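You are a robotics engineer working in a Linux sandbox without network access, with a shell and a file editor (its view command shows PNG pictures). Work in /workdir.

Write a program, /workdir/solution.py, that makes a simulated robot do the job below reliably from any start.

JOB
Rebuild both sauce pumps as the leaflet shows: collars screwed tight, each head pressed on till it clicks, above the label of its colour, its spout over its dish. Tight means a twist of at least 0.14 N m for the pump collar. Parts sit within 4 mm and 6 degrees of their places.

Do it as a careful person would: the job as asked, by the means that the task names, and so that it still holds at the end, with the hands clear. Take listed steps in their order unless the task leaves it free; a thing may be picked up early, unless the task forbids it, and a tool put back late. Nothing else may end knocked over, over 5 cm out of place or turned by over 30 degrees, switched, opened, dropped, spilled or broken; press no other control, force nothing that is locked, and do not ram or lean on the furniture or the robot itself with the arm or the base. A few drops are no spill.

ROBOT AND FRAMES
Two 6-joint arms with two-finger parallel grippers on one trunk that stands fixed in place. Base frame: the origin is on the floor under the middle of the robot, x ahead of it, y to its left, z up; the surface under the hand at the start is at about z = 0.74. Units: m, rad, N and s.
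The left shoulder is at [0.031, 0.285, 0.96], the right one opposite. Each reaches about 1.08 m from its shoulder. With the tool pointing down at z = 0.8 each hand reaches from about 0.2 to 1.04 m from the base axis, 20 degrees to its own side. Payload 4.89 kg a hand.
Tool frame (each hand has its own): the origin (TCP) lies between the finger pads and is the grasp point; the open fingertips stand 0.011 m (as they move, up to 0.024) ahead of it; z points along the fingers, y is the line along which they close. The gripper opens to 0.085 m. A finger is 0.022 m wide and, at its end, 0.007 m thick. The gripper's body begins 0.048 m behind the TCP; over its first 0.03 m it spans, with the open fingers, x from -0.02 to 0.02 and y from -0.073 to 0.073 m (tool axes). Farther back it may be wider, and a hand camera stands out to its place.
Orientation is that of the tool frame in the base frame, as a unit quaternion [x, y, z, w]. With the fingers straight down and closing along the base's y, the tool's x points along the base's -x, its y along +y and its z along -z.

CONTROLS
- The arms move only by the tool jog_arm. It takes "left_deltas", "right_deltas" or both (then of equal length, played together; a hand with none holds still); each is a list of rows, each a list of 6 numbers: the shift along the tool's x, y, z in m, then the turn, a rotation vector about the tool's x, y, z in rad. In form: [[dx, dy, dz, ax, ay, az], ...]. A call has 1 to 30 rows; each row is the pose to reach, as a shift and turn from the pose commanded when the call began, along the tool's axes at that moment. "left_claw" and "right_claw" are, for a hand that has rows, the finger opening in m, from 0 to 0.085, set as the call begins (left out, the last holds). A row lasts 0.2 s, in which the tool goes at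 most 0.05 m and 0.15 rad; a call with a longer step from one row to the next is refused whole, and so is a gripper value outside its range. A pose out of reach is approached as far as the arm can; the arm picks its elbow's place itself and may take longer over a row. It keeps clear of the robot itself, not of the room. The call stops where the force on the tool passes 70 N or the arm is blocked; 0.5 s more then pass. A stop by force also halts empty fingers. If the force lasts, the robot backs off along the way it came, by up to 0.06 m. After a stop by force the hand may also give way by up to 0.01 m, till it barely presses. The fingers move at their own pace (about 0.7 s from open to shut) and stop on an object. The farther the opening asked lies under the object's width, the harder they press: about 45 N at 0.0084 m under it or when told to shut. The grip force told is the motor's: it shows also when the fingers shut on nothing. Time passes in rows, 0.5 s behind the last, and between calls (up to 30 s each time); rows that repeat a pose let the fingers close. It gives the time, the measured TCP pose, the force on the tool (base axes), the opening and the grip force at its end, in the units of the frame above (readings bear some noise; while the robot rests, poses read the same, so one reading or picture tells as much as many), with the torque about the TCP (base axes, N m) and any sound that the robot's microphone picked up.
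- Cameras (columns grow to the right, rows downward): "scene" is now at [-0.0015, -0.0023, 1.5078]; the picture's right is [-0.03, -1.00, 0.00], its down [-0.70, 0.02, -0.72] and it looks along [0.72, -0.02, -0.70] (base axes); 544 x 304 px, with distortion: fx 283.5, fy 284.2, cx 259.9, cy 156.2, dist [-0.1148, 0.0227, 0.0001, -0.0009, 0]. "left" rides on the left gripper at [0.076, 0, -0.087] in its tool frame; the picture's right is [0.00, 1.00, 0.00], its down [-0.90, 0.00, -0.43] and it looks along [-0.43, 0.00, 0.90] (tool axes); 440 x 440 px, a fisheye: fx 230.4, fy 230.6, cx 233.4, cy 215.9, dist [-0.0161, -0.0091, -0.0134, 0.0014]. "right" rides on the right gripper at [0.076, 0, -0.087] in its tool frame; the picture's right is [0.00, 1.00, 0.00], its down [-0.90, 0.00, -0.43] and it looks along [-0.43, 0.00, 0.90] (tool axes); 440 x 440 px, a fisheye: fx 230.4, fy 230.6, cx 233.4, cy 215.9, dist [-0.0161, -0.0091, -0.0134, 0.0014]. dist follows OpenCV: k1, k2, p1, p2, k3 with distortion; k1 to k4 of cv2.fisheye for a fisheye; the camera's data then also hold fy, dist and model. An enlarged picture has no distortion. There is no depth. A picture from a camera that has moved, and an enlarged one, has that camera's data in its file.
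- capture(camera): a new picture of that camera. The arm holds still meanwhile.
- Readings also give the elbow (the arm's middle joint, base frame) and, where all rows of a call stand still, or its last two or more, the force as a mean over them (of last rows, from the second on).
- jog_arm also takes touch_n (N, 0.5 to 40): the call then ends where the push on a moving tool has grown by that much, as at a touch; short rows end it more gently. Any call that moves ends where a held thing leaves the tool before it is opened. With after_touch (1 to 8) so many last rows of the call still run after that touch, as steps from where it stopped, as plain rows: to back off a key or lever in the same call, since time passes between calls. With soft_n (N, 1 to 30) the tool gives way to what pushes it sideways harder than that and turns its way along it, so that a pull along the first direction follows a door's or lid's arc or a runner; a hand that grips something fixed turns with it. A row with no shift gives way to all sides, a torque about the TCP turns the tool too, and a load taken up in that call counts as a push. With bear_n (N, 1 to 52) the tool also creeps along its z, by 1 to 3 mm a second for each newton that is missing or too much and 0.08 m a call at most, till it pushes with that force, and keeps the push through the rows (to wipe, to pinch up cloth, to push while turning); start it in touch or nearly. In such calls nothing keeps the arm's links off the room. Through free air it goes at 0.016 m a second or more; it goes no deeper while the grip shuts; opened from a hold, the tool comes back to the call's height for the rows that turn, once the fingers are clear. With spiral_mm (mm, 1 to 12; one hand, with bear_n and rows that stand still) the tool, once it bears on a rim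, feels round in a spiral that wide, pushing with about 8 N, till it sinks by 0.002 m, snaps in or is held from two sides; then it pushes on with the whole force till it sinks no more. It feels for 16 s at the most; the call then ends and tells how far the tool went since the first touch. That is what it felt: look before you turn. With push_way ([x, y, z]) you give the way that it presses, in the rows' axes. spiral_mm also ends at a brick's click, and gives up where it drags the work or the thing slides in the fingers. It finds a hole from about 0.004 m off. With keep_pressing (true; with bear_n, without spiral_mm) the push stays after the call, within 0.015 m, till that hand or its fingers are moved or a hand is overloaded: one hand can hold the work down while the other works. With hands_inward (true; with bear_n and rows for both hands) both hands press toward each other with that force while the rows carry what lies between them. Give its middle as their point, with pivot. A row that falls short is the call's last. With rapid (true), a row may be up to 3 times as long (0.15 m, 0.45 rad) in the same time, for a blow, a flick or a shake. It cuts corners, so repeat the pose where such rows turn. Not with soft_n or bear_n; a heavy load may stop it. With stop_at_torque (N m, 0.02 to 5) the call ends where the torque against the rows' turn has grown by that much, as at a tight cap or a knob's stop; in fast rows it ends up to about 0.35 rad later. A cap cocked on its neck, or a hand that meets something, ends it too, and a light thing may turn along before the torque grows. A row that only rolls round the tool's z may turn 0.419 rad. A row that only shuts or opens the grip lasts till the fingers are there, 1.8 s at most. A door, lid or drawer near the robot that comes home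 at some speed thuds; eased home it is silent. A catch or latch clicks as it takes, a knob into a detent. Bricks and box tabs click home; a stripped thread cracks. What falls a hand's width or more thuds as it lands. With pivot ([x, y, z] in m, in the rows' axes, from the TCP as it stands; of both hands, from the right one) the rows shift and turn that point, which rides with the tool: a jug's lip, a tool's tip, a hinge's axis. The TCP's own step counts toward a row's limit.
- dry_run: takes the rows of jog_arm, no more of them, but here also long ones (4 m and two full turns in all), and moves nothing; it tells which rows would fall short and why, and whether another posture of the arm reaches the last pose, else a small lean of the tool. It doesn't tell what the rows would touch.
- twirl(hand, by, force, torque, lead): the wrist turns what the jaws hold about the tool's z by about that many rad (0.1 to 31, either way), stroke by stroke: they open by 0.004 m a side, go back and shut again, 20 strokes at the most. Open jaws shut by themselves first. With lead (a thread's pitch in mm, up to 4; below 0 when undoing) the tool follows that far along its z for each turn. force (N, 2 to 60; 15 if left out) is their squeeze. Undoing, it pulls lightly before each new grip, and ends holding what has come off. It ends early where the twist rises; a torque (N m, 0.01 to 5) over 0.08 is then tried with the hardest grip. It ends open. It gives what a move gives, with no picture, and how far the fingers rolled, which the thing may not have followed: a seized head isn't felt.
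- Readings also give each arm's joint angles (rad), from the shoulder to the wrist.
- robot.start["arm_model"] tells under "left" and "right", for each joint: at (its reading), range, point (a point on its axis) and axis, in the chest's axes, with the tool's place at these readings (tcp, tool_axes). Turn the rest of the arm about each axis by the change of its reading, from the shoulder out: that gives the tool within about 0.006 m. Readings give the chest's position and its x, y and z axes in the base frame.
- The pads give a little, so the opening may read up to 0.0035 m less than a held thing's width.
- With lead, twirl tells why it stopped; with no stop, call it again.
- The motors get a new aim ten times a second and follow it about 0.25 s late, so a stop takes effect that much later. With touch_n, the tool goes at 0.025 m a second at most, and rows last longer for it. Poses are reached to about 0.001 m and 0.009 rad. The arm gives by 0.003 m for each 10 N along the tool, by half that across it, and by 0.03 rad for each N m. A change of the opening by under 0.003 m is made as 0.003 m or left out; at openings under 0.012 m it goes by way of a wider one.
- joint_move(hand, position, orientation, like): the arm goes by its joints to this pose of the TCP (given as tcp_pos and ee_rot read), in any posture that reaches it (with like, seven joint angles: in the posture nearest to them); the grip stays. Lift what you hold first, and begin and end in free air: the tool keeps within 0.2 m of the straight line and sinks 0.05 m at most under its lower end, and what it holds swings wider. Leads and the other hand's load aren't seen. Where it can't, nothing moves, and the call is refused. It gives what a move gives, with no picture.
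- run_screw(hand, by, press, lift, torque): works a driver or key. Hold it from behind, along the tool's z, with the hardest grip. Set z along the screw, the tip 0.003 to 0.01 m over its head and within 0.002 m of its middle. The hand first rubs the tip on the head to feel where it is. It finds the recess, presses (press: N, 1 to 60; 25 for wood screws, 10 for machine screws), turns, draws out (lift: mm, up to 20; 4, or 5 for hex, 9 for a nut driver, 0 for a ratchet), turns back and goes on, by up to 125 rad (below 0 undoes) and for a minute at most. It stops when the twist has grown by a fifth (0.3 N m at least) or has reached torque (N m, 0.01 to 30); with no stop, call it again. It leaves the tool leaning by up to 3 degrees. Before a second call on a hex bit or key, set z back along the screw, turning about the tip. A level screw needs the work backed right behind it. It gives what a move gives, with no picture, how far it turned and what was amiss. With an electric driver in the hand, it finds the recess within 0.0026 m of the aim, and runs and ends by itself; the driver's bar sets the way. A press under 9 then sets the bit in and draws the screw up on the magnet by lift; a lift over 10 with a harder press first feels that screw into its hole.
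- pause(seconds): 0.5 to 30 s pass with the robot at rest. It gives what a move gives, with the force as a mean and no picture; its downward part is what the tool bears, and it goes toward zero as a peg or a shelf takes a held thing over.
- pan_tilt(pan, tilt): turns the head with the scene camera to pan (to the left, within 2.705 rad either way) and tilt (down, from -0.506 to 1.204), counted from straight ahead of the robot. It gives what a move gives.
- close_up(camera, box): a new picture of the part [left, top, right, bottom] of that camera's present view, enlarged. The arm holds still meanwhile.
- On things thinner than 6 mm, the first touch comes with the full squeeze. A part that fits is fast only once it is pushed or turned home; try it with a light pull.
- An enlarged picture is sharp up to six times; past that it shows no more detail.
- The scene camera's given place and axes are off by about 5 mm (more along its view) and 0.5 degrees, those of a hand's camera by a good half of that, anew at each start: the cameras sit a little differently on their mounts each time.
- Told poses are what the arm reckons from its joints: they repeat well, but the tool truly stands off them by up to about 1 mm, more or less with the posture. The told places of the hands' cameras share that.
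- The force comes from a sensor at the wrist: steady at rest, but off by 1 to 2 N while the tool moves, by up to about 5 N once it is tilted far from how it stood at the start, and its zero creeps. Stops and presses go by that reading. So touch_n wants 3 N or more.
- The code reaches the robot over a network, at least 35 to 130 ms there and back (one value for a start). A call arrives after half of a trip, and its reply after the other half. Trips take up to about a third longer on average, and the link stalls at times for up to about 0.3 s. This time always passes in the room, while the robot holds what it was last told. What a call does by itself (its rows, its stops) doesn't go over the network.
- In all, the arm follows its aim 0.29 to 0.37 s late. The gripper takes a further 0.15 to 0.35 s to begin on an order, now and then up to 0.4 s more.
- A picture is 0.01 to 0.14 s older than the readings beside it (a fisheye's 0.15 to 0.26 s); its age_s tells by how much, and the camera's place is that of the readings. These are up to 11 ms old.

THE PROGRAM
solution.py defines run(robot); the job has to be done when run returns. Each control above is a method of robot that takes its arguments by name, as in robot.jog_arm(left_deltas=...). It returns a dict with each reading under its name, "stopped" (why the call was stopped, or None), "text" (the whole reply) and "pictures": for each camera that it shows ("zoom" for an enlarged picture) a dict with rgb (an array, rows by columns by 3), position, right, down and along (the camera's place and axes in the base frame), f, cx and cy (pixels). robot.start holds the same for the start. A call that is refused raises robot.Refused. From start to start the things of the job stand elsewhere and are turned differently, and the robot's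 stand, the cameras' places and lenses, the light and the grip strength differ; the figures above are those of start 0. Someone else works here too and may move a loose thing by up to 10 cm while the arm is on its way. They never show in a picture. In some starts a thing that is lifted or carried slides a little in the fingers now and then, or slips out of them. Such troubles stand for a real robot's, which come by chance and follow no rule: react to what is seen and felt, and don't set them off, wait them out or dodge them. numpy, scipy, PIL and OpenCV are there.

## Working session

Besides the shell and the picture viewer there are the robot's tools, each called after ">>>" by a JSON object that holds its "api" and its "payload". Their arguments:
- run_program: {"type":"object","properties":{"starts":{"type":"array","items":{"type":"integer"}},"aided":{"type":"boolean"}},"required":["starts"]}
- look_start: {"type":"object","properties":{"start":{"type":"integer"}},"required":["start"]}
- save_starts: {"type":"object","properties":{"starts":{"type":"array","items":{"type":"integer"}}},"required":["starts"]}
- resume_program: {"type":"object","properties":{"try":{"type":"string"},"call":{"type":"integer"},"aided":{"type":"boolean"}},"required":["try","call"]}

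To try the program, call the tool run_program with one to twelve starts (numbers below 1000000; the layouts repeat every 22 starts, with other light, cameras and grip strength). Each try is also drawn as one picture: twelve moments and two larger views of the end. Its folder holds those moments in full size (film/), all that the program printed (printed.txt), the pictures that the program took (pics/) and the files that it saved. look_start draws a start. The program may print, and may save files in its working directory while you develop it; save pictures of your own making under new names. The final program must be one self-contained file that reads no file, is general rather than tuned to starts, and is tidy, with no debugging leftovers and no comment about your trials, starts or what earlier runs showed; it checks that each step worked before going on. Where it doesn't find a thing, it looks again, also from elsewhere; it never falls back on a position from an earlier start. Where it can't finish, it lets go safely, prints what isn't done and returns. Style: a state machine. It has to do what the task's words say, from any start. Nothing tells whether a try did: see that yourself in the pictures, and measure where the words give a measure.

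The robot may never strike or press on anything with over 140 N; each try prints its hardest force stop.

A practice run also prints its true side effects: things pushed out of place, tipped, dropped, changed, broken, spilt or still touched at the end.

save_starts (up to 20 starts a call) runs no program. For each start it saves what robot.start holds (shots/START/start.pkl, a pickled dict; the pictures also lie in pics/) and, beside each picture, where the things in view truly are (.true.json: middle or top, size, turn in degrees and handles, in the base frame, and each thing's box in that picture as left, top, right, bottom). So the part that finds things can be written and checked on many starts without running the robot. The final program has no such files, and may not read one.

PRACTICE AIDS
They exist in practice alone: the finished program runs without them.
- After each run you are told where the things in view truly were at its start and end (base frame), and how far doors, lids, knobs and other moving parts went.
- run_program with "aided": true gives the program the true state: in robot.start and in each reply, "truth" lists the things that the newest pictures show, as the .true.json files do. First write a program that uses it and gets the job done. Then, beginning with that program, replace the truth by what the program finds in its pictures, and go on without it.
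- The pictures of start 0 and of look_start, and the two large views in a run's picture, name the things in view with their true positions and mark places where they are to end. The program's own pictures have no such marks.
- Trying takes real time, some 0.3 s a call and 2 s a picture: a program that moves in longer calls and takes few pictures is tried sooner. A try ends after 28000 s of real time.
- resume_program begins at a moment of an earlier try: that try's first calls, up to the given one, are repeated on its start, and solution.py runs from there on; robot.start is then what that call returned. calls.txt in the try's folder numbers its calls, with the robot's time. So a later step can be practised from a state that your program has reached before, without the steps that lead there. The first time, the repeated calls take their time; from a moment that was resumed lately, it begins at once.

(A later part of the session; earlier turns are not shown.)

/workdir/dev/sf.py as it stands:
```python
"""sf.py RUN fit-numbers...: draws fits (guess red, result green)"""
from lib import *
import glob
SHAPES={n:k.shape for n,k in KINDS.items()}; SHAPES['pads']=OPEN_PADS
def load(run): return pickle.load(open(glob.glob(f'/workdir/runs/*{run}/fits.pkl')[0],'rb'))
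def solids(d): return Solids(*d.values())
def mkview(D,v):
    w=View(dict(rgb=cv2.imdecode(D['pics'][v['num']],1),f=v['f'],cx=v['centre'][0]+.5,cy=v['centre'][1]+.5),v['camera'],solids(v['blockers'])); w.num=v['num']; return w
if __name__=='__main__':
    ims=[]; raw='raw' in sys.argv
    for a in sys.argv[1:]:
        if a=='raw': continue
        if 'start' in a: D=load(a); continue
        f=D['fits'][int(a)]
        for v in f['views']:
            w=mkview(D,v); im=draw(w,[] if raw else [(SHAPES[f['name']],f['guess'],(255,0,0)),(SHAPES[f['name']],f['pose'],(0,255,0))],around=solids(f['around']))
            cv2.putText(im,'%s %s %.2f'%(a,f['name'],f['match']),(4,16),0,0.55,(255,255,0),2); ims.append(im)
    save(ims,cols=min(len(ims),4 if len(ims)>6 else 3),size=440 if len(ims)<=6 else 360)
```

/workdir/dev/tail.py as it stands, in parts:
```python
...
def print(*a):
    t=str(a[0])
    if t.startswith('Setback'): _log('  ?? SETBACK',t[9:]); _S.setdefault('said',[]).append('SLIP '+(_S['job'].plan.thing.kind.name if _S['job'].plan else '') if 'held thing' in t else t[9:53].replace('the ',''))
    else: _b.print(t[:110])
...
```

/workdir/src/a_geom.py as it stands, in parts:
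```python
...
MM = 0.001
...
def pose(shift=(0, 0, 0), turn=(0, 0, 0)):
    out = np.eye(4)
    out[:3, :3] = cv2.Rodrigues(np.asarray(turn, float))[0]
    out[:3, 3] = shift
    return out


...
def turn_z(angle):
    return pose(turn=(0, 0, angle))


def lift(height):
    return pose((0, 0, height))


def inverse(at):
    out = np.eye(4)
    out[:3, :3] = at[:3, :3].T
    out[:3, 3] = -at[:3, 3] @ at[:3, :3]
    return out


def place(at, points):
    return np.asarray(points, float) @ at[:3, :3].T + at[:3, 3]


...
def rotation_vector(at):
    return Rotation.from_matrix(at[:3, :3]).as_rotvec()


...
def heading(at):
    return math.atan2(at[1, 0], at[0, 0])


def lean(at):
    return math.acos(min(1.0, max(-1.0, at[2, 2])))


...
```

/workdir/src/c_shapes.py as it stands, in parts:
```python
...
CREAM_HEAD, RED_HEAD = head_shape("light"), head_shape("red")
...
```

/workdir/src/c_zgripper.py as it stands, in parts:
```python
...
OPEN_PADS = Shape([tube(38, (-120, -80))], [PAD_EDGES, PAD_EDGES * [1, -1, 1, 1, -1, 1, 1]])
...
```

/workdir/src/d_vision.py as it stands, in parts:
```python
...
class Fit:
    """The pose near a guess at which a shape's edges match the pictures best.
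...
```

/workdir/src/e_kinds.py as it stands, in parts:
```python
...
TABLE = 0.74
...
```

```bash
cd /workdir && sed -n 725,781p runs/036_start115/log.txt | cut -c1-200; cd dev && OMP_NUM_THREADS=1 python3 sf.py 036_start115 429 432 467 raw; cp ../pics/m.png ../pics/m1.png;  OMP_NUM_THREADS=1 python3 sf.py 036_start115 429 432 467
```

```text
INSPECT 682s (real 678) 
    fit397 collar [323] m0.43 n124 d [-0.5 0.2 1.1] [0.1 -0.2 -0.0] at [841.4 -40.3 139.3] err[-0.7 0.7 1.8] yaw -50.7/-8.0 tilt 0.6/0
CHOOSE 682s (real 679) 
APPROACH 682s (real 679) collar right pitch 0 at [841 -40 879] -> collar of the right pump [841 -40 879] cost 0.74
      #324 686s jog_a r n14  [841.0 -40.8 955.0] F [0.6 0.7 0.2] T [-0.08 0.08 -0.01] w54.0/0  
    fit398 collar [325] m0.45 n140 d [1.1 0.6 0.4] [0.2 -0.0 -0.0] at [842.5 -39.6 139.7] err[0.4 1.3 2.2] yaw -50.7/-8.0 tilt 0.7/0
GRIP 686s (real 681) 
      #326 690s jog_a r n9 {'touch_n': 6.0} [841.9 -39.8 905.1] F [-0.2 -0.4 1.1] T [0.06 -0.03 -0.01] w54.0/0  
TIGHTEN 690s (real 683) 
      #327 765s twirl r n0 {'hand': 'right', 'by': 18.0, 'force': 15.0, 'torque': 0.22, 'lead': 3.0} [840.1 -40.4 902.3] F [0.5 0.1 0.8] T [-0.02 0.06 -0.02] w60.8/0 the twist at the wrist rose to the
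      #328 767s jog_a r n4  [839.2 -40.4 952.2] F [0.0 0.2 0.6] T [-0.01 0.00 -0.02] w60.8/0  
INSPECT 767s (real 821) 
    fit399 collar [329] m0.47 n133 d [-1.9 -1.6 0.8] [0.1 0.4 0.0] at [840.6 -41.2 130.8] err[-1.4 0.7 0.3] yaw -50.7/170.0 tilt 0.6/0
CHOOSE 767s (real 822) 
APPROACH 767s (real 822) red head right pitch -10 at [636 -125 739] -> red head of the right pump [841 -41 917] cost 0.41
      #330 769s jog_a r n1 {'right_claw': 0.052000000000000005} [839.2 -40.4 952.1] F [0.3 0.4 0.7] T [-0.05 0.05 -0.01] w52.8/0  
      #331 775s jog_a r n29  [633.6 -136.2 840.8] F [0.5 1.0 1.2] T [-0.15 0.06 0.02] w52.8/0  
    fit400 red head [332] m0.48 n114 d [-1.1 0.8 -0.2] [0.2 1.3 0.3] at [634.7 -124.4 -1.2] 
    fit401 red head [332] m0.41 n114 d [-4.8 0.5 -0.7] [0.9 0.9 -5.3] at [635.0 -123.9 -1.3] 
    fit402 red head [332] m0.46 n116 d [3.1 2.0 -0.0] [-0.3 1.5 6.6] at [634.6 -124.6 -1.2] 
GRIP 775s (real 827) 
      #333 779s jog_a r n9 {'touch_n': 6.0} [635.2 -126.4 792.5] F [0.6 1.0 0.9] T [-0.15 0.08 0.05] w52.8/0  
      #334 780s jog_a r n1 {'right_claw': 0.03} [635.3 -126.5 792.7] F [0.5 1.1 1.2] T [-0.16 0.04 0.04] w39.5/36  
      #335 781s jog_a r n4  [671.7 -127.1 827.4] F [0.1 1.0 -0.2] T [-0.14 0.00 0.01] w39.5/36  
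CARRY 781s (real 830) 
      #336 791s jog_a r n27  [838.3 -70.1 999.8] F [-0.1 -0.5 -0.3] T [0.08 -0.03 0.00] w39.5/36  
    fit403 piston [337] m0.67 n48 d [-0.2 -0.7 0.2] [0.1 -0.3 -0.0] at [841.5 -41.4 95.3] err[-0.7 0.6 0.8] yaw -20.4/-78.0 tilt 0.3/0
    fit404 red head [338] m0.49 n90 d [0.7 0.1 0.5] [-0.0 0.0 0.0] at [840.8 -70.8 206.0] 
    fit405 red head [338] m0.26 n90 d [0.6 0.1 0.5] [0.0 0.0 0.9] at [840.9 -70.8 206.0] 
    fit406 red head [338] m0.25 n93 d [0.6 0.0 0.5] [0.0 0.0 -2.5] at [840.8 -71.2 206.0] 
    fit407 red head [338] m0.47 n93 d [0.9 0.1 0.3] [-0.0 1.3 0.3] at [839.8 -70.4 206.3] 
    fit408 red head [338] m0.25 n93 d [0.8 0.1 0.3] [0.0 1.3 1.0] at [839.9 -70.4 206.2] 
    fit409 red head [338] m0.29 n93 d [0.9 0.0 0.1] [-0.0 1.5 -5.0] at [839.4 -71.1 206.4] 
    fit410 red head [338] m0.48 n93 d [1.0 0.1 0.1] [0.0 1.4 0.3] at [839.6 -70.4 206.4] 
    fit411 red head [338] m0.50 n91 d [0.8 0.0 0.3] [0.0 0.8 6.2] at [840.4 -70.0 206.2] 
    fit412 red head [338] m0.28 n93 d [1.0 -0.0 -0.0] [-0.0 1.9 -4.9] at [839.0 -70.9 206.5] 
    fit413 red head [338] m0.37 n93 d [-5.3 0.1 -8.0] [0.0 2.4 0.2] at [842.8 -71.6 200.5] 
    fit414 red head [338] m0.30 n102 d [-0.3 0.0 -1.9] [-0.0 -7.2 4.0] at [847.8 -73.1 194.1] 
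    fit415 red head [338] m0.28 n95 d [-3.1 0.0 -10.9] [0.0 -3.6 -6.0] at [845.3 -73.5 203.1] 
AIM 791s (real 842) 
      #339 792s jog_a r n3  [839.0 -40.5 989.1] F [-0.1 -0.6 0.4] T [0.11 -0.02 0.00] w39.5/36  
    fit416 red head [340] m0.51 n90 d [0.7 0.1 0.5] [-0.0 0.0 0.1] at [840.7 -41.2 195.3] 
    fit417 red head [340] m0.31 n90 d [0.7 0.0 0.5] [-0.0 0.0 1.1] at [840.8 -41.1 195.2] 
    fit418 red head [340] m0.19 n92 d [0.7 0.0 0.5] [-0.0 0.0 -1.6] at [840.7 -41.4 195.3] 
    fit419 red head [340] m0.53 n93 d [0.9 0.0 0.1] [-0.0 1.3 0.3] at [839.6 -40.8 195.6] 
    fit420 red head [340] m0.29 n90 d [0.8 0.0 0.4] [0.0 1.0 1.3] at [840.0 -40.8 195.4] 
    fit421 red head [340] m0.30 n94 d [1.0 0.0 0.1] [-0.0 1.3 -2.3] at [839.5 -41.0 195.6] 
    fit422 red head [340] m0.54 n92 d [1.1 0.0 -0.1] [0.0 1.8 0.4] at [839.1 -40.6 195.8] 
    fit423 red head [340] m0.44 n90 d [0.5 0.1 0.8] [-0.0 0.3 5.8] at [841.0 -40.6 195.0] 
    fit424 red head [340] m0.55 n93 d [1.2 0.1 -0.3] [-0.1 2.2 -5.7] at [838.5 -41.0 196.0] 
    fit425 red head [340] m0.28 n97 d [-6.5 0.1 -5.2] [-0.1 2.8 0.0] at [844.0 -42.3 187.2] 
    fit426 red head [340] m0.24 n105 d [-1.6 -0.0 1.4] [0.0 -4.9 4.0] at [847.5 -43.4 179.9] 
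    fit427 red head [340] m0.31 n93 d [-2.7 0.1 -12.0] [-0.0 -1.8 -5.8] at [843.3 -43.0 193.2] 
    fit428 piston [337, 340] m0.61 n56 d [0.0 0.0 0.2] [0.1 -0.3 0.0] at [841.6 -41.4 95.2] err[-0.6 0.6 0.7] yaw -20.4/-78.0 tilt 0.4/0
INSERT 792s (real 845) 
      #341 795s jog_a r n6 {'touch_n': 6.0} [839.1 -40.6 971.0] F [-0.4 -0.2 1.4] T [0.05 -0.07 0.00] w39.5/36 stopped in row 6 (right hand): the force on the tool changed 
PRESS 795s (real 851) 
```

```bash
cd /workdir && cat src/c_shapes.py src/e_kinds.py; sed -n 1,200p src/g_plan.py
```

```text
class Shape:
    """What a thing takes up and the edges it shows, in its own frame: z up, origin underneath."""

    def __init__(self, solids, edges, spacing=4 * MM, **colours):
        self.solids = sum(solids, NOTHING)
        self.edges = np.concatenate(edges)
        self.colours = {name: np.concatenate(rows)[:, :3] for name, rows in colours.items()}
        self.skin = self.solids.skin(spacing)
        self.core = self.solids.grown(-2.5 * MM).skin(2 * spacing)


def sides(radius, z, count):
    return line((0, 0, z[0]), (0, 0, z[1]), count, radius)


def rack_shape(flip):
    cups = [(21, 33, 17, (31.5 * flip, 75)), (17, 16, 13, (-32.5 * flip, 75)), (9, 11, 6, (-32.5 * flip, 4)),
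            (7, 20, 0, (31.5 * flip, 4)), (10, 18, 0, (-32.5 * flip, -71)), (5.5, 32, 0, (-32.5 * flip, -71)),
            (6, 12, 0, (39.5 * flip, -81))]
    return Shape([box((-62, 62), (-102, 102), (0, 8))] + [tube(r, (8, top), bore, at) for r, top, bore, at in cups],
                 [oblong((-61.5, 61.5), (-102, 102), 7, 20)]
                 + [circle(bore or r, top, 16, at=at) for r, top, bore, at in cups],
                 light=[line((0, -20, 8), (0, 60, 8), 3), oblong((-54, 54), (-94, 94), 8, 5)])


def head_shape(colour):
    return Shape([KNOB, bar((0, -11, 21.5), (0, -98, 21.5), 4), bar((0, -98, 21.5), (0, -100, 6), 4)],
                 [circle(17.35, 43.5, 40, 2.5), circle(20, 31.3, 40), sides(20, (32, 43), 4), sides(11, (1, 24), 6),
                  circle(11, 0, 16), circle(7.3, 0, 16), line((0, -14, 21.5), (0, -92, 21.5), 20, 3.95)],
                 **{colour: [circle(16, 37, 12)], "spot": [SPOUT]})


def coil_shape(phase):
    """The spring's wire, for close views. Its closed end turns are sampled more densely."""
    turns = np.concatenate([np.arange(0, 1, 1 / 30), np.arange(1, 8, 1 / 10), np.arange(8, 9, 1 / 30)])
    angles, z = turns * 2 * math.pi + phase, np.interp(turns, (0, 1, 8, 9), (1, 3, 47, 49))
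    x, y = 10.15 * np.cos(angles), 10.15 * np.sin(angles)
    return Shape([tube(9, (3, 47))],
                 [edge(np.column_stack([x, y, z]), np.column_stack([-y, x, np.gradient(z, angles)]), 0.97)])


DISH = Shape([tube(26.2, (13, 17), 23.7), tube(24.5, (3, 13), 23.2), tube(23.7, (0, 3))],
             [circle(26.2, 17, 48), circle(23.7, 17, 48), circle(21.75, 3.1, 24), circle(23.3, 0.3, 36)],
             dark=[circle(10, 12, 4), circle(20, 15, 10)])
LID = Shape([box((-52, 52), (-64, 64), (7, 10.8), 16), box((-44, 44), (-54, 54), (0, 7), 20),
             box((-20, 20), (19, 24), (11, 26)), box((-20, 20), (-24, -19), (11, 26))],
            [oblong((-52, 52), (-64, 64), 10.8, 24), circle(16, 10.8, 32),
             line((-20, 24, 26), (20, 24, 26), 8), line((-20, -24, 26), (20, -24, 26), 8)],
            light=[circle(35, 11, 4), oblong((-45, 45), (-57, 57), 11, 4)])
BARREL = Shape([tube(15, (8, 120), 12), tube(14.2, (120, 122), 13.3), tube(11, (0, 8)),
                box((-18, 18), (-18, 18), (88, 92.7), 12)],
               [circle(14.4, 122.3, 32), circle(13.35, 122.3, 32), oblong((-18, 18), (-18, 18), 92.7, 10),
                sides(15.5, (10, 85), 14), circle(15.5, 7.2, 24), sides(15.2, (95, 118), 4)],
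               light=[circle(20, 91, 4)] + [circle(13, z, 4) for z in (15, 45, 110)])
BALL = Shape([tube(7.2, (4, 12)), tube(4.5, (1.2, 14.8)), tube(1.5, (0, 16))], [globe(8, 8, 34)],
             spot=[circle(3, 9, 4)], glint=[circle(0.5, 13, 4)])
SPRING = Shape([tube(11.2, (0, 49.5), 9.7)],
               [circle(11.1, 49, 32), circle(9.7, 49.5, 32), circle(11.1, 0.8, 32), sides(11.05, (3, 47), 16)],
               wiry=[circle(7, z, 4) for z in (5, 15, 25, 35, 45)])
COILS = [coil_shape(step * math.pi / 5) for step in range(10)]
PISTON = Shape([tube(11.3, (2, 18.7)), tube(9.5, (0, 2)), tube(6, (18.7, 87.3)), tube(4.7, (87.3, 89.3))],
               [circle(4.8, 89.3, 20), circle(5.95, 87.3, 16), circle(11.4, 18.7, 28), circle(11.4, 11, 28),
                circle(11.7, 7, 28), sides(6, (22, 85), 12), sides(11.25, (3, 18), 6)],
               dark=[circle(8.5, 14, 6)], light=[circle(1.5, 87, 3)])
COLLAR = Shape([tube(20.7, (0, 14), 16.6), tube(20.7, (14, 17.3), 6.6)],
               [circle(20.95, 17.4, 90), circle(6.7, 17.4, 40), circle(20.95, 0.5, 45), circle(16.8, 0, 60),
                sides(20.95, (1, 16.5), 12)],
               dark=[circle(11, 17, 6), circle(17, 17, 8)])
KNOB = tube(19.8, (30, 43.5)) + tube(17.3, (43.5, 46)) + tube(11, (0, 30))
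SPOUT = line((0, -26, 21.5), (0, -96, 21.5), 14)[:, :3]
CREAM_HEAD, RED_HEAD = head_shape("light"), head_shape("red")
LEAFLET = Shape([box((-210, 210), (0, 3), (3, 297)).moved(turn_x(-0.47)), box((-210, 210), (137, 195), (0, 265))],
                [line((-210, 0, 2), (210, 0, 2), 40)] + [line((x, 0, 2), (x, 60, 120), 8) for x in (-210, 210)],
                spacing=12 * MM, light=[line((-30, y, 2 * y), (x, y, 2 * y), 4) for y in (3, 40) for x in (210, -210)],
                blue=[line((-210, -8, 0), (210, -8, 0), 7)] + [line((x, 0, 0), (x, 30, 0), 5) for x in (-222, 222)])
STAND = Shape([box((-112, 112), (-31, -22), (0, 105)), box((-112, 112), (94, 103), (0, 105)),
               box((-112, -102), (-22, 94), (0, 105)), box((102, 112), (-22, 94), (0, 105)),
               box((-10, 10), (-22, 94), (0, 105)), box((-112, 112), (-103, 94), (0, 12)),
               tube(29.5, (12, 15), 26, (-56, -66.5)), tube(29.5, (12, 15), 26, (56, -66.5))],
              [oblong((-112, 112), (-31, 103), 104.7, 20), oblong((-102, -10), (-22, 94), 104.7, 12),
               oblong((10, 102), (-22, 94), 104.7, 12), line((-112, -103, 11.5), (112, -103, 11.5), 20),
               line((-112, -103, 11.5), (-112, -31, 11.5), 10), line((112, -103, 11.5), (112, -31, 11.5), 10)]
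              + [circle(radius, 14.5, 24, at=(x, -66.5)) for x in (-56, 56) for radius in (26.5, 29.5)],
              spacing=6 * MM,
              light=[line((0, 0, 105), (0, 90, 105), 5), oblong((-107, 107), (-26.5, 98.5), 105, 5),
                     line((-100, -96, 12), (100, -96, 12), 6)])
RACKS = [rack_shape(1), rack_shape(-1)]
# ---------------------------------------------------------------------------------------------
# The things on the table
# ---------------------------------------------------------------------------------------------

TABLE = 0.74


class Kind:
    """A sort of thing: its shape, how many there are, and the ways it can rest.

    Each rest is a turn from the upright, with the period of the headings that look different.
    Each deck is a level face that parts can lie on: its middle and half its size, in millimetres.
    The twist is a turn by which one of its edges can be taken for the next.
    """

    def __init__(self, name, shape, number, period, tipped=(), facing=0.0, sway=0.02, twist=0.0, decks=()):
        self.name, self.shape, self.number = name, shape, number
        self.period, self.sway, self.twist, self.decks = period, sway, twist, decks
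        self.rests = [(lift(-shape.solids.moved(turn).bottom()) @ turn, cycle)
                      for turn, cycle in [(turn_z(facing), period), *tipped]]
        self.centre = (shape.skin.min(axis=0) + shape.skin.max(axis=0)) / 2
        self.radius = length(shape.skin - self.centre).max()


class Thing:
    def __init__(self, kind, at, score):
        self.kind, self.shape, self.pose, self.score = kind, kind.shape, at, score

    def solids(self):
        return self.shape.solids.moved(self.pose)

    def skin(self):
        return place(self.pose, self.shape.skin)

    def centre(self):
        return place(self.pose, self.kind.centre)

    def decks(self):
        """The corners of each of the thing's decks."""
        corners = np.array([(1, 1, 0), (-1, 1, 0), (-1, -1, 0), (1, -1, 0)])
        return [place(self.pose, (middle + corners * (*half, 0)) * MM) for middle, half in self.kind.decks]


def solids_of(things, near, radius):
    close = [thing for thing in things if length(thing.centre() - near) < radius + thing.kind.radius]
    return sum((thing.solids() for thing in close), NOTHING)


ROUND, QUARTER, HALF, FULL = 0.0, math.pi / 2, math.pi, 2 * math.pi
HEAD_RESTS = [(turn_y(1.3), FULL), (turn_y(-1.3), FULL), (turn_y(HALF), FULL)]
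KINDS = {kind.name: kind for kind in (
    Kind("stand", STAND, 1, FULL, sway=0.003, decks=[((0, -67, 12), (112, 36)), ((0, 36, 105), (112, 67))]),
    Kind("leaflet", LEAFLET, 1, QUARTER, facing=-0.75 * math.pi, sway=0.003),
    Kind("left rack", RACKS[0], 1, FULL, sway=0.003, decks=[((0, 0, 8), (62, 102))]),
    Kind("right rack", RACKS[1], 1, FULL, sway=0.003, decks=[((0, 0, 8), (62, 102))]),
    Kind("lid", LID, 2, HALF, decks=[((0, 0, 10.8), (52, 64))]),
    Kind("red head", RED_HEAD, 1, FULL, HEAD_RESTS, sway=0.08, twist=0.11),
    Kind("barrel", BARREL, 2, QUARTER, [(turn_y(1.54), FULL), (turn_y(HALF), QUARTER)], twist=0.2),
    Kind("cream head", CREAM_HEAD, 1, FULL, HEAD_RESTS, sway=0.08, twist=0.11),
    Kind("dish", DISH, 2, ROUND, [(turn_y(HALF), ROUND)]),
    Kind("collar", COLLAR, 2, ROUND, [(turn_y(HALF), ROUND), (turn_y(QUARTER), FULL)]),
    Kind("piston", PISTON, 2, ROUND, [(turn_y(1.64), FULL)]),
    Kind("spring", SPRING, 2, ROUND, [(turn_y(QUARTER), HALF)]),
    Kind("ball", BALL, 2, ROUND, sway=0.0),
)}


def is_upright(at):
    return lean(at) < 0.6


def is_upside_down(at):
    return lean(at) > 2.3
# ---------------------------------------------------------------------------------------------
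# How the parts are held and where they go
# ---------------------------------------------------------------------------------------------

class Grip(NamedTuple):
    """A place to hold a thing, in millimetres: the point between the pads, the width there, how
    far the fingertips pass that point, and the directions that the hand may face. The pads close
    across the thing's axis, or else on its two ends."""
    point: tuple
    width: float
    bite: float
    spins: tuple = tuple(np.arange(24) * FULL / 24)
    cost: float = 0.0
    on_ends: bool = False


ACROSS_Y, ACROSS_X = (0.0, HALF), (QUARTER, -QUARTER)
FALLEN_ONLY = 1.0
HEAD_GRIPS = [Grip((0, 0, 38), 40, 7), Grip((0, 0, 41.5), 40, 5, cost=0.3), Grip((0, 0, 8), 22, 6, cost=FALLEN_ONLY),
              Grip((0, 0, 23), 46, 7, cost=FALLEN_ONLY, on_ends=True)]
GRIPS = {
    "stand": [Grip((0, y, 94), 20, 12, ACROSS_X) for y in (10, 36, 62)]
    + [Grip((x, y, 94), 9, 12, ACROSS_Y, 0.3) for x in (-56, -36, 36, 56) for y in (-26.5, 98.5)]
    + [Grip((x, y, 94), 10, 12, ACROSS_X, 0.3) for x in (-107, 107) for y in (15, 45)]
    + [Grip((x, 36, 119), 48, 6.5, ACROSS_Y) for x in (-56, 56)],
    "dish": [Grip((0, 0, 15), 52, 9), Grip((0, 0, 5), 48, 4, cost=FALLEN_ONLY)],
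    "lid": [Grip((0, 0, 19.5), 48, 6.5, ACROSS_Y)]
    + [Grip((0, y, 19.5), 40, 6.5, ACROSS_X, 1.5) for y in (-21.5, 21.5)],
    "barrel": [Grip((0, 0, 110), 30, 12), Grip((0, 0, 114), 30, 8, cost=0.15),
               Grip((0, 0, 60), 31, 10, cost=FALLEN_ONLY)],
    "ball": [Grip((0, 0, 8), 16, 5.5)],
    "spring": [Grip((0, 0, 41), 22.5, 9), Grip((0, 0, 25), 50, 6, cost=FALLEN_ONLY, on_ends=True)],
    "piston": [Grip((0, 0, 75), 12, 13), Grip((0, 0, 45), 12, 8, cost=0.6)],
    "collar": [Grip((0, 0, 10.5), 42, 7), Grip((0, 0, 5), 42, 4, cost=FALLEN_ONLY),
               Grip((0, 0, 8.7), 17.4, 8, cost=FALLEN_ONLY, on_ends=True)],
    "red head": HEAD_GRIPS,
    "cream head": HEAD_GRIPS,
}
FINGER_ROOM = 12 * MM
STAND_OFF = 0.05
RIM = 143 * MM
TAB_HEIGHT = 15 * MM
DISH_STEP, LID_STEP, COLLAR_STEP, HEAD_STEP = 2, 3, 8, 9
IN_BORE = ("ball", "spring")
LIFT = 0.035


class Grasp:
    """A tool pose in a thing's frame: a grip, turned about the thing's axis and pitched about the closing line."""

    def __init__(self, kind, grip, spin, pitch, bite, slide):
        self.kind, self.pitch, self.width = kind, pitch, grip.width * MM
        self.opening = self.width + FINGER_ROOM
        self.pivot = pose(np.multiply(grip.point, MM)) @ turn_z(spin)
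        self.tool = (self.pivot @ turn_y(pitch) @ POINTING_DOWN @ turn_z(QUARTER * grip.on_ends)
                     @ pose((slide * MM, 0, bite * MM - fingertips(self.width))))
        self.cost = grip.cost + 1.6 * abs(pitch) + 0.05 * abs(slide) + 0.1 * (grip.bite - bite)

    def fits(self):
        """Whether the fingers meet the thing with their pads alone."""
        skin = local(self.tool, self.kind.shape.skin)
        return (gripper(self.opening).gap(skin, 2 * MM) > 1.5 * MM
                and gripper(self.width + 2 * MM).gap(skin, 2 * MM) > 0.2 * MM)


@functools.lru_cache(maxsize=None)
def grasps(kind, upright):
    """The grasps for a thing that stands, or for one that does not; cheapest first."""
    pitches = ((0.17, 0.35, 0.52, 0.7, 0.87, 1.05) if upright
               else (0.35, 0.52, 0.7, 0.87, 1.05, 1.3, 1.57, 1.9, 2.2, 2.4, 2.6))
    grips = [grip for grip in GRIPS[kind.name] if grip.cost != FALLEN_ONLY or not upright]
    found = [Grasp(kind, grip, spin, sign * pitch, bite, slide) for grip in grips for spin in grip.spins
             for pitch in ((QUARTER,) if grip.on_ends else pitches) for sign in (1, -1)
             for bite, slide in ((grip.bite, 0), (grip.bite, 5), (grip.bite, -5), (4, 6), (4, -6))]
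    found += [Grasp(kind, grip, spin, 0.0, grip.bite, 0) for grip in grips if not grip.on_ends for spin in grip.spins]
    return sorted(found, key=lambda grasp: grasp.cost)


class Seat:
    """Where a part belongs on the stand; heights are given in millimetres over the table.

    The part comes in from above at the entry and rests at the height; one that is screwed or
    pressed on goes down further, to its home. The guide is the seat whose part shows the way
    in. Without one the stand does.
    """

    def __init__(self, step, name, side, y, entry, height, home=None, guide=None):
        self.step, self.kind, self.side, self.guide = step, KINDS[name], side, guide
        self.offset = pose(np.array([56 * side, y, height]) * MM)
        self.entry, self.height, self.home = (TABLE + level * MM for level in (entry, height, home or height))
        self.part, self.fastened, self.done = None, False, False

    def fastens(self):
        return self.home < self.height

    def __str__(self):
        return f"{self.kind.name} of the {'right' if self.side > 0 else 'left'} pump"


def pump_seats(side):
    """One pump's seats, numbered by the leaflet's steps. The head's colour waits for the label."""
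    lid = Seat(LID_STEP, "lid", side, 36, 105, 98)
    barrel = Seat(4, "barrel", side, 36, 124, 21, guide=lid)
    piston = Seat(7, "piston", side, 36, 143, 95, guide=barrel)
    return [Seat(DISH_STEP, "dish", side, -66.5, 105, 12), lid, barrel,
            Seat(5, "ball", side, 36, 143, 27, guide=barrel), Seat(6, "spring", side, 36, 143, 45, guide=barrel),
            piston, Seat(COLLAR_STEP, "collar", side, 36, 184, 138, 130, piston),
            Seat(HEAD_STEP, "cream head", side, 36, 184, 177.5, 170, piston)]


class World:
    """What is known of the table top and the things on it. Fallen kinds may be found any way up."""

    def __init__(self):
        self.things, self.doubted, self.fallen, self.top = [], [], set(), None
        self.seats = sorted(pump_seats(-1) + pump_seats(1), key=lambda seat: seat.step)

    @property
    def stand(self):
        return next(thing for thing in self.things if thing.kind.name == "stand")

    def waiting(self):
        """The seats of the leaflet's next step that are not done."""
        seats = [seat for seat in self.seats if not seat.done]
        return [seat for seat in seats if seat.step == seats[0].step]

    def seated(self):
        return [seat.part for seat in self.seats if seat.part]

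    def loose(self):
        return [thing for thing in self.things
                if thing.kind.name in GRIPS and thing not in [self.stand, *self.seated()]]

    def others(self, *without):
        return [thing for thing in self.things if thing not in without]

    def cloud(self, *without):
        return np.concatenate([thing.skin() for thing in self.others(*without)] + [np.zeros((0, 3))])

    def landings(self, seat):
        """Where a part may rest that falls at a seat: in it, or caught on the lid's tabs or the rod's tip."""
        at = self.stand.pose @ seat.offset
        landings = [at_height(at, height) for height in {seat.height, seat.home}]
        if seat.kind.name == "barrel":
            landings += [at @ lift(TAB_HEIGHT) @ turn_z(angle) for angle in (0.26, 0.79, 1.31)]
        if seat.step == COLLAR_STEP:
            landings += [at @ turn @ pose((2.9 * MM, 0, 30.3 * MM)) @ turn_y(-1.13) for turn in headings(FULL / 12)]
        if seat.step == HEAD_STEP:
            landings.append(at @ pose((0, -1.7 * MM, 3 * MM)) @ turn_x(0.68))
        return landings

    def hints(self, kind):
        """Poses worth a look for a kind: where it was last, and the free seats that it may have dropped into."""
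        seats = [seat for seat in self.waiting() if seat.kind is kind and not seat.part and kind.name not in IN_BORE]
        return ([thing.pose for thing in self.loose() if thing.kind is kind]
                + [at for seat in seats for at in self.landings(seat)])

    def is_open(self, seat, part):
        """Whether no other loose thing lies in a part's way down into a seat."""
        solids = part.shape.solids.moved(self.stand.pose @ seat.offset)
        way = sum((solids.moved(lift(rise)) for rise in np.linspace(0, seat.entry - seat.height, 5)), NOTHING)
        return all(way.gap(other.skin(), MM) >= 0 for other in self.loose() if other is not part)

    def sits_in(self, part, seat):
        """Whether a part is in a seat, though perhaps not yet home."""
        axis, play = (seat.guide.part.pose, 6 * MM) if seat.guide else (self.stand.pose @ seat.offset, 4 * MM)
        return (length((part.pose - axis)[:2, 3]) < play and lean(part.pose) < (0.2 if seat.fastens() else 0.09)
                and part.pose[2, 3] < (seat.entry + 2 * MM if seat.fastens() else seat.height + 4.5 * MM))

    def doubt(self, *things):
        """Note things that were not as the search had them; if that happens again, they may lie any way up."""
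        for thing in things:
            if any(other.kind is thing.kind for other in self.doubted):
                self.fallen.add(thing.kind)
            self.doubted.append(copy.copy(thing))

    def trust(self, thing):
        """A credit for turning up as it was seen before, a debit for where it was sought in vain."""
        seen, doubted = (sum(other.kind is thing.kind and length(other.centre() - thing.centre()) < 0.008
                             and abs(lean(other.pose) - lean(thing.pose)) < 0.5 for other in others)
                         for others in (self.things, self.doubted))
        return -0.08 * doubted if doubted else 0.04 * seen

    def move_stand(self, at):
        change = at @ inverse(self.stand.pose)
        for thing in [self.stand, *self.seated()]:
            thing.pose = rigid(change @ thing.pose)


# ---------------------------------------------------------------------------------------------
# Planning
# ---------------------------------------------------------------------------------------------

class Plan(NamedTuple):
    """Take a thing from where it is to a goal pose: in a seat, or else on the table."""
    cost: float
    thing: Thing
    hand: str
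    grasp: Grasp
```

View /workdir/pics/m1.png

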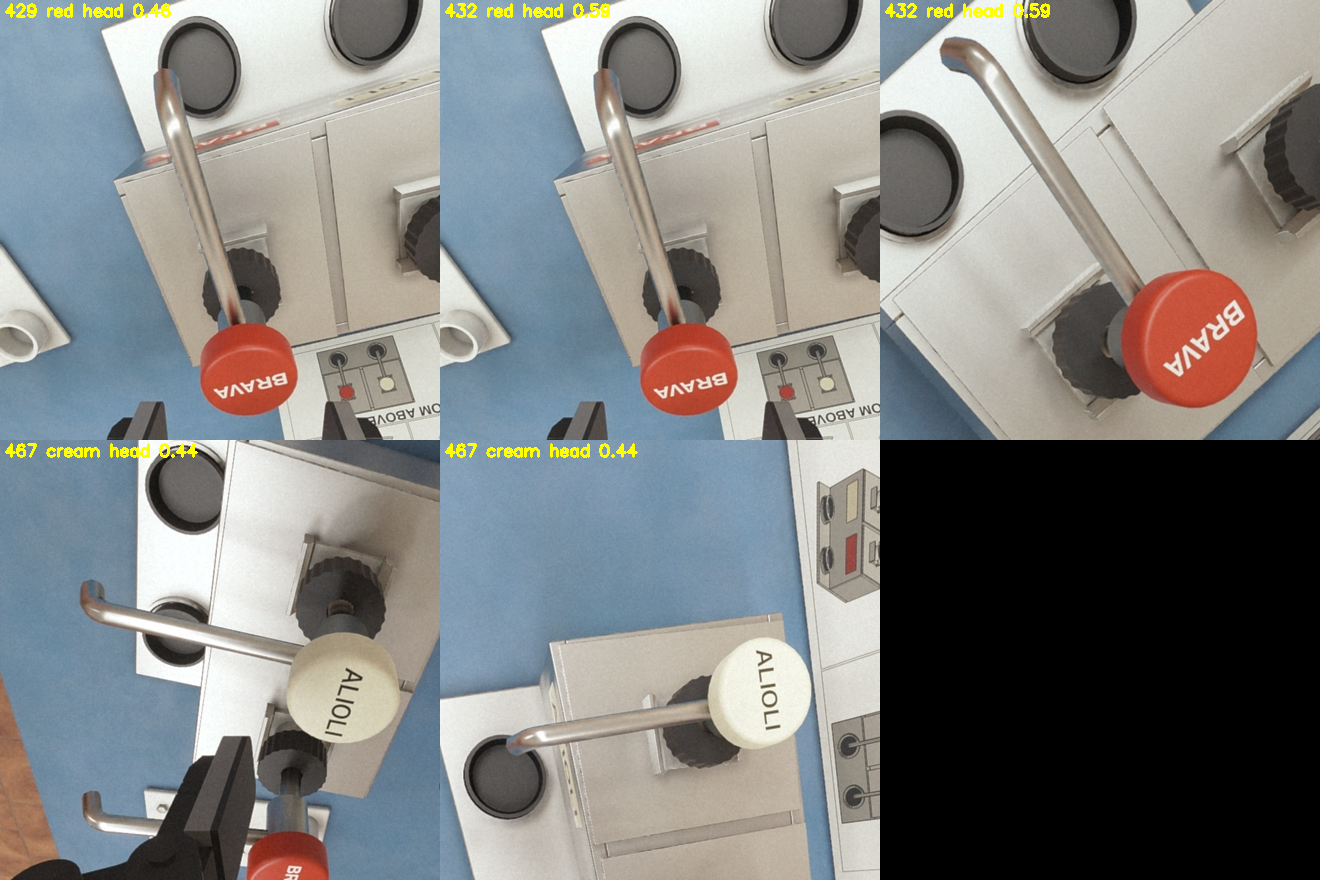

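View /workdir/pics/m.png

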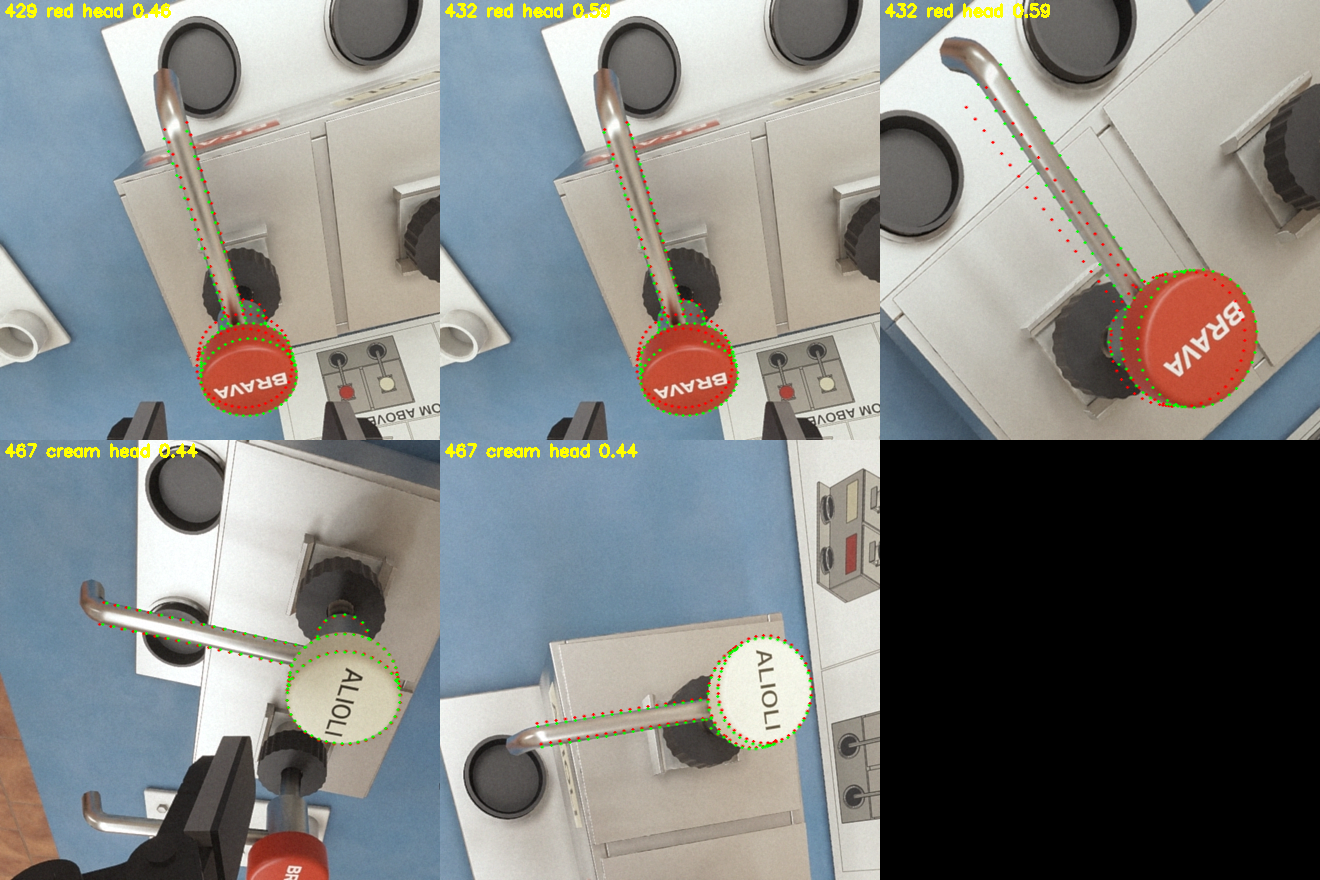

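```bash
cd /workdir && cat src/f_search.py | sed -n 1,75p; cat > dev/head115.py <<'E'
from sf import *
D=load('036_start115'); f=D['fits'][432]; V=[mkview(D,v) for v in f['views']]
print(f['play'],f['reach'], f['guess'][:3,3], math.degrees(lean(f['guess'])))
for z in (162,166,170,173,175,177.5,180):
    g=pose((.8415,-.0414,TABLE+z*MM))@turn_z(heading(f['pose']))
    for sway in (0.02,0.08):
        r=Fit(RED_HEAD,g,V,(2*MM,2*MM,2*MM,sway,sway,.05),None,solids(f['around']))
        print(z,sway,'m%.2f s%.2f'%(r.match,r.score),(r.pose[:3,3]-(0,0,TABLE))*1000,'tilt %.1f'%math.degrees(lean(r.pose)),'centre',place(r.pose,np.array((0,-42,23))*MM)*1000, 'yaw %.1f'%math.degrees(heading(r.pose)))
E
cd dev && OMP_NUM_THREADS=1 python3 head115.py; ls ../runs/036_start115 | head -20; ls ../runs/036_start115/film
```

```text
# ---------------------------------------------------------------------------------------------
# Searching the table
# ---------------------------------------------------------------------------------------------

CHANNELS = ("edge 0", "edge 45", "edge 90", "edge 135", "blue", "dark", "light", "red", "wiry", "spot", "glint")
CELL, LAYER = 2 * MM, 4 * MM
FARTHEST = 1.2
SURE, FAIR, FAINT = 0.46, 0.35, 0.2


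class Overhead:
    """A view redrawn as seen straight down from its eye, with one value per channel and cell."""

    def __init__(self, view):
        corners = np.array([(u, v, view.focal) for u in (0, 440) for v in (0, 440)]) - [*view.centre, 0]
        rays = corners @ view.camera[:3, :3].T
        self.eye, self.height = view.eye, view.eye[2] - TABLE
        ground = view.eye[:2] + np.clip(rays[:, :2] / np.maximum(-rays[:, 2:], 1e-6), -1.6, 1.6) * self.height
        self.low = ground.min(axis=0)
        xs, ys = (np.arange(low, high, CELL / 2) for low, high in zip(self.low, ground.max(axis=0)))
        points = np.stack(np.broadcast_arrays(xs[:, None], ys[None], TABLE), axis=-1)
        smooth = 0.3 * CELL * view.focal / self.height
        image = view.sample(cv2.GaussianBlur(view.image, (0, 0), smooth), points)
        valid = view.covers(points) & ~self._blocked(view, points)
        warmth = image[..., 0] - image[..., 2]
        blue = np.median(image[valid & (warmth < np.percentile(warmth[valid], 5) + 0.2)], axis=0)
        warmth, brightness = warmth - (blue[0] - blue[2]), image.mean(axis=2) - blue.mean()
        gx, gy = np.gradient(cv2.GaussianBlur(image, (0, 0), 0.7), axis=(0, 1))
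        power = (gx ** 2 + gy ** 2).sum(axis=2)
        ridge = power / (cv2.dilate(power, np.ones((3, 3))) + 0.03 ** 2)
        cos, sin = (cv2.GaussianBlur(part.sum(axis=2) * ridge / (power + 1e-9), (0, 0), 1.1) * 1.8
                    for part in (gy ** 2 - gx ** 2, -2 * gx * gy))
        ground_colour = cv2.medianBlur((image * 45).astype(np.uint8), 35) / np.float32(45)
        neutral = np.minimum(ramp(warmth, 0.1, 0.28), ramp(warmth, 0.95, 0.7))
        channels = [cos, sin, -cos, -sin, ramp(warmth, 0.2, 0.1), np.minimum(neutral, ramp(brightness, 0.0, -0.2)),
                    np.minimum(neutral, ramp(brightness, -0.2, 0.05)), ramp(warmth, 0.6, 0.9),
                    ramp(cv2.GaussianBlur(np.minimum(np.sqrt(power), 0.12), (0, 0), 2.5), 0.02, 0.07),
                    ramp(length(cv2.GaussianBlur(image, (0, 0), 2) - ground_colour), 0.05, 0.2),
                    ramp(cv2.dilate(brightness - cv2.medianBlur(brightness, 5), np.ones((5, 5))), 0.04, 0.16)]
        self.values = (np.clip(np.dstack(channels), -1, 1) * 100 * valid[..., None]).astype(np.int8)
        self.valid = valid.astype(np.int8)

    @staticmethod
    def _blocked(view, points):
        coarse = points[::6, ::6]
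        hidden = view.blockers.grown(2 * MM).hide(view.eye, coarse.reshape(-1, 3)).reshape(coarse.shape[:2])
        return np.kron(hidden, np.ones((6, 6), bool))[:points.shape[0], :points.shape[1]]

    def cells(self, axis, coordinates, height):
        """Which of the coordinates, at a height over the table, fall on which rows or columns."""
        spread = (coordinates - self.eye[axis]) * self.height / max(self.height - height, 1e-3)
        index = np.rint((self.eye[axis] + spread - self.low[axis]) / (CELL / 2)).astype(int)
        inside = np.flatnonzero((index >= 0) & (index < self.valid.shape[axis]))
        return (slice(inside[0], inside[-1] + 1) if len(inside) else slice(0, 0)), index[inside]


def ramp(values, low, high):
    return np.clip((values - low) * (2 / (high - low)) - 1, -1, 1)


class Search:
    """Finds things in a set of views: templates on stacked layers propose, edge fits decide."""

    def __init__(self, views, low, high):
        self.views, self.overheads = views, [Overhead(view) for view in views]
        self.xs, self.ys = (np.arange(a, b, CELL) for a, b in zip(low, high))
        self.layers, self.roofs = {}, []

    def layer(self, level):
        if level not in self.layers:
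            total = np.zeros((len(self.xs), len(self.ys), len(CHANNELS)), np.int16)
            count = np.zeros(total.shape[:2], np.int16)
            for overhead in self.overheads:
                rows, i = overhead.cells(0, self.xs, level * LAYER)
                columns, j = overhead.cells(1, self.ys, level * LAYER)
(0.006, 0.006, 0.007499999999999951, 0.08, 0.08, np.float64(0.138261463702458)) 0.012 [ 0.84 -0.04  0.91] 0.890413904872675
162 0.02 m0.24 s0.25 [843.1  -40.88 162.29] tilt 1.0 centre [801.51 -37.53 925.79] yaw -94.2
162 0.08 m0.27 s0.29 [841.8  -42.05 161.47] tilt 3.5 centre [801.02 -37.59 926.18] yaw -94.7
166 0.02 m0.40 s0.42 [843.69 -40.21 171.16] tilt 1.4 centre [802.57 -34.47 935.02] yaw -97.5
166 0.08 m0.60 s0.61 [840.79 -41.42 172.03] tilt 6.1 centre [801.53 -35.62 938.83] yaw -96.4
170 0.02 m0.36 s0.40 [843.69 -40.22 172.03] tilt 1.1 centre [802.31 -36.02 935.75] yaw -95.5
170 0.08 m0.60 s0.62 [840.76 -41.62 172.23] tilt 6.2 centre [801.49 -35.67 938.98] yaw -96.4
173 0.02 m0.33 s0.39 [843.59 -40.35 172.38] tilt 1.2 centre [802.22 -36.01 936.1 ] yaw -95.6
173 0.08 m0.58 s0.62 [840.77 -41.69 172.42] tilt 6.1 centre [801.44 -35.68 939.07] yaw -96.5
175 0.02 m0.32 s0.37 [843.29 -40.57 173.63] tilt 1.4 centre [802.02 -35.89 937.46] yaw -96.0
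175 0.08 m0.59 s0.62 [840.73 -41.61 172.49] tilt 6.1 centre [801.4  -35.68 939.15] yaw -96.4
177.5 0.02 m0.23 s0.28 [843.28 -40.63 175.87] tilt 0.4 centre [801.69 -35.92 939.14] yaw -96.3
177.5 0.08 m0.57 s0.62 [840.68 -41.74 172.67] tilt 6.1 centre [801.36 -35.74 939.33] yaw -96.5
180 0.02 m0.18 s0.22 [843.28 -40.75 177.81] tilt 0.2 centre [801.49 -35.92 940.68] yaw -96.6
180 0.08 m0.21 s0.25 [842.55 -41.31 177.68] tilt 1.8 centre [801.39 -35.78 941.51] yaw -96.9
calls.txt
film
film.png
fits.pkl
log.txt
pics
printed.txt
solution.py
00_0s.png
01_33s.png
02_57s.png
03_104s.png
04_137s.png
05_179s.png
06_223s.png
07_290s.png
08_374s.png
09_494s.png
10_681s.png
11_857s.png
```

```bash
cd /workdir && cat > dev/cal116.py <<'E'
from sf import *
D=load('036_start116'); f=D['fits'][2]; V=[mkview(D,v) for v in f['views']]
M=f['pivot']
for dz in (-12,-8,-4,0,4,8,12):
    g=M@lift(dz*MM)@inverse(M)
    r=Fit(OPEN_PADS,g,V,f['play'],g@M,reach=10*MM)
    d=inverse(M)@r.pose@M
    print(dz,'m%.2f'%r.match,d[:3,3]*1000,rotation_vector(d)*57.3)
E
cd dev && OMP_NUM_THREADS=1 python3 cal116.py;  OMP_NUM_THREADS=1 python3 sf.py 036_start116 2; cat ../src/a_geom.py | sed -n 1,114p
```

```text
-12 m0.16 [ -2.74   5.68 -12.15] [-0.1  -0.06  0.01]
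-8 m0.23 [-0.39  3.85  0.37] [-0.06 -0.    0.05]
-4 m0.23 [-0.4   3.83  0.43] [-0.06 -0.01  0.03]
0 m0.24 [-0.41  3.81  0.47] [-0.07 -0.01  0.03]
4 m0.73 [-0.37 -0.24  9.56] [ 0.11 -0.02  0.02]
8 m0.74 [-0.39 -0.27  9.59] [ 0.09 -0.01  0.02]
12 m0.73 [-0.37 -0.28  9.6 ] [ 0.09 -0.01  0.03]
"""Rebuild the two sauce pumps on their stand, in the order of the leaflet.

The hand cameras find the stand and the parts by fitting known shapes to the edges in their
pictures. A planner picks a hand, a grasp and a free way for each part. The state machine at the
end of the file carries out each step, checks it, and looks over the table anew after a setback.
"""

import copy
import enum
import functools
import itertools
import math
from collections import Counter
from typing import NamedTuple

import cv2
import numpy as np
from scipy.ndimage import grey_closing, maximum_filter1d
from scipy.spatial import cKDTree
from scipy.spatial.transform import Rotation

MM = 0.001
UP = np.array([0.0, 0.0, 1.0])
HANDS = ("left", "right")


# ---------------------------------------------------------------------------------------------
# Rigid poses, as 4 x 4 matrices
# ---------------------------------------------------------------------------------------------

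def pose(shift=(0, 0, 0), turn=(0, 0, 0)):
    out = np.eye(4)
    out[:3, :3] = cv2.Rodrigues(np.asarray(turn, float))[0]
    out[:3, 3] = shift
    return out


def frame(origin, x, y, z):
    out = np.eye(4)
    out[:3] = np.column_stack([x, y, z, origin])
    return out


def turn_x(angle):
    return pose(turn=(angle, 0, 0))


def turn_y(angle):
    return pose(turn=(0, angle, 0))


def turn_z(angle):
    return pose(turn=(0, 0, angle))


def lift(height):
    return pose((0, 0, height))


def inverse(at):
    out = np.eye(4)
    out[:3, :3] = at[:3, :3].T
    out[:3, 3] = -at[:3, 3] @ at[:3, :3]
    return out


def place(at, points):
    return np.asarray(points, float) @ at[:3, :3].T + at[:3, 3]


def local(at, points):
    return (np.asarray(points, float) - at[:3, 3]) @ at[:3, :3]


def rotation_vector(at):
    return Rotation.from_matrix(at[:3, :3]).as_rotvec()


def rigid(at):
    """The pose with its rounding errors taken out."""
    return pose(at[:3, 3], rotation_vector(at))


def length(vectors):
    return np.linalg.norm(vectors, axis=-1)


def unit(vectors):
    return vectors / (length(vectors)[..., None] + 1e-12)


def wrap(angle, period=2 * math.pi):
    return (angle + period / 2) % period - period / 2


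def heading(at):
    return math.atan2(at[1, 0], at[0, 0])


def lean(at):
    return math.acos(min(1.0, max(-1.0, at[2, 2])))


def between(start, end):
    """The smallest rotation that carries one direction into another."""
    axis = np.cross(start, end)
    return pose(turn=unit(axis) * math.atan2(length(axis), np.dot(start, end)))


def turned_about(point, turn):
    return pose(point) @ turn @ pose(-np.asarray(point))


POINTING_DOWN = turn_y(math.pi)
```

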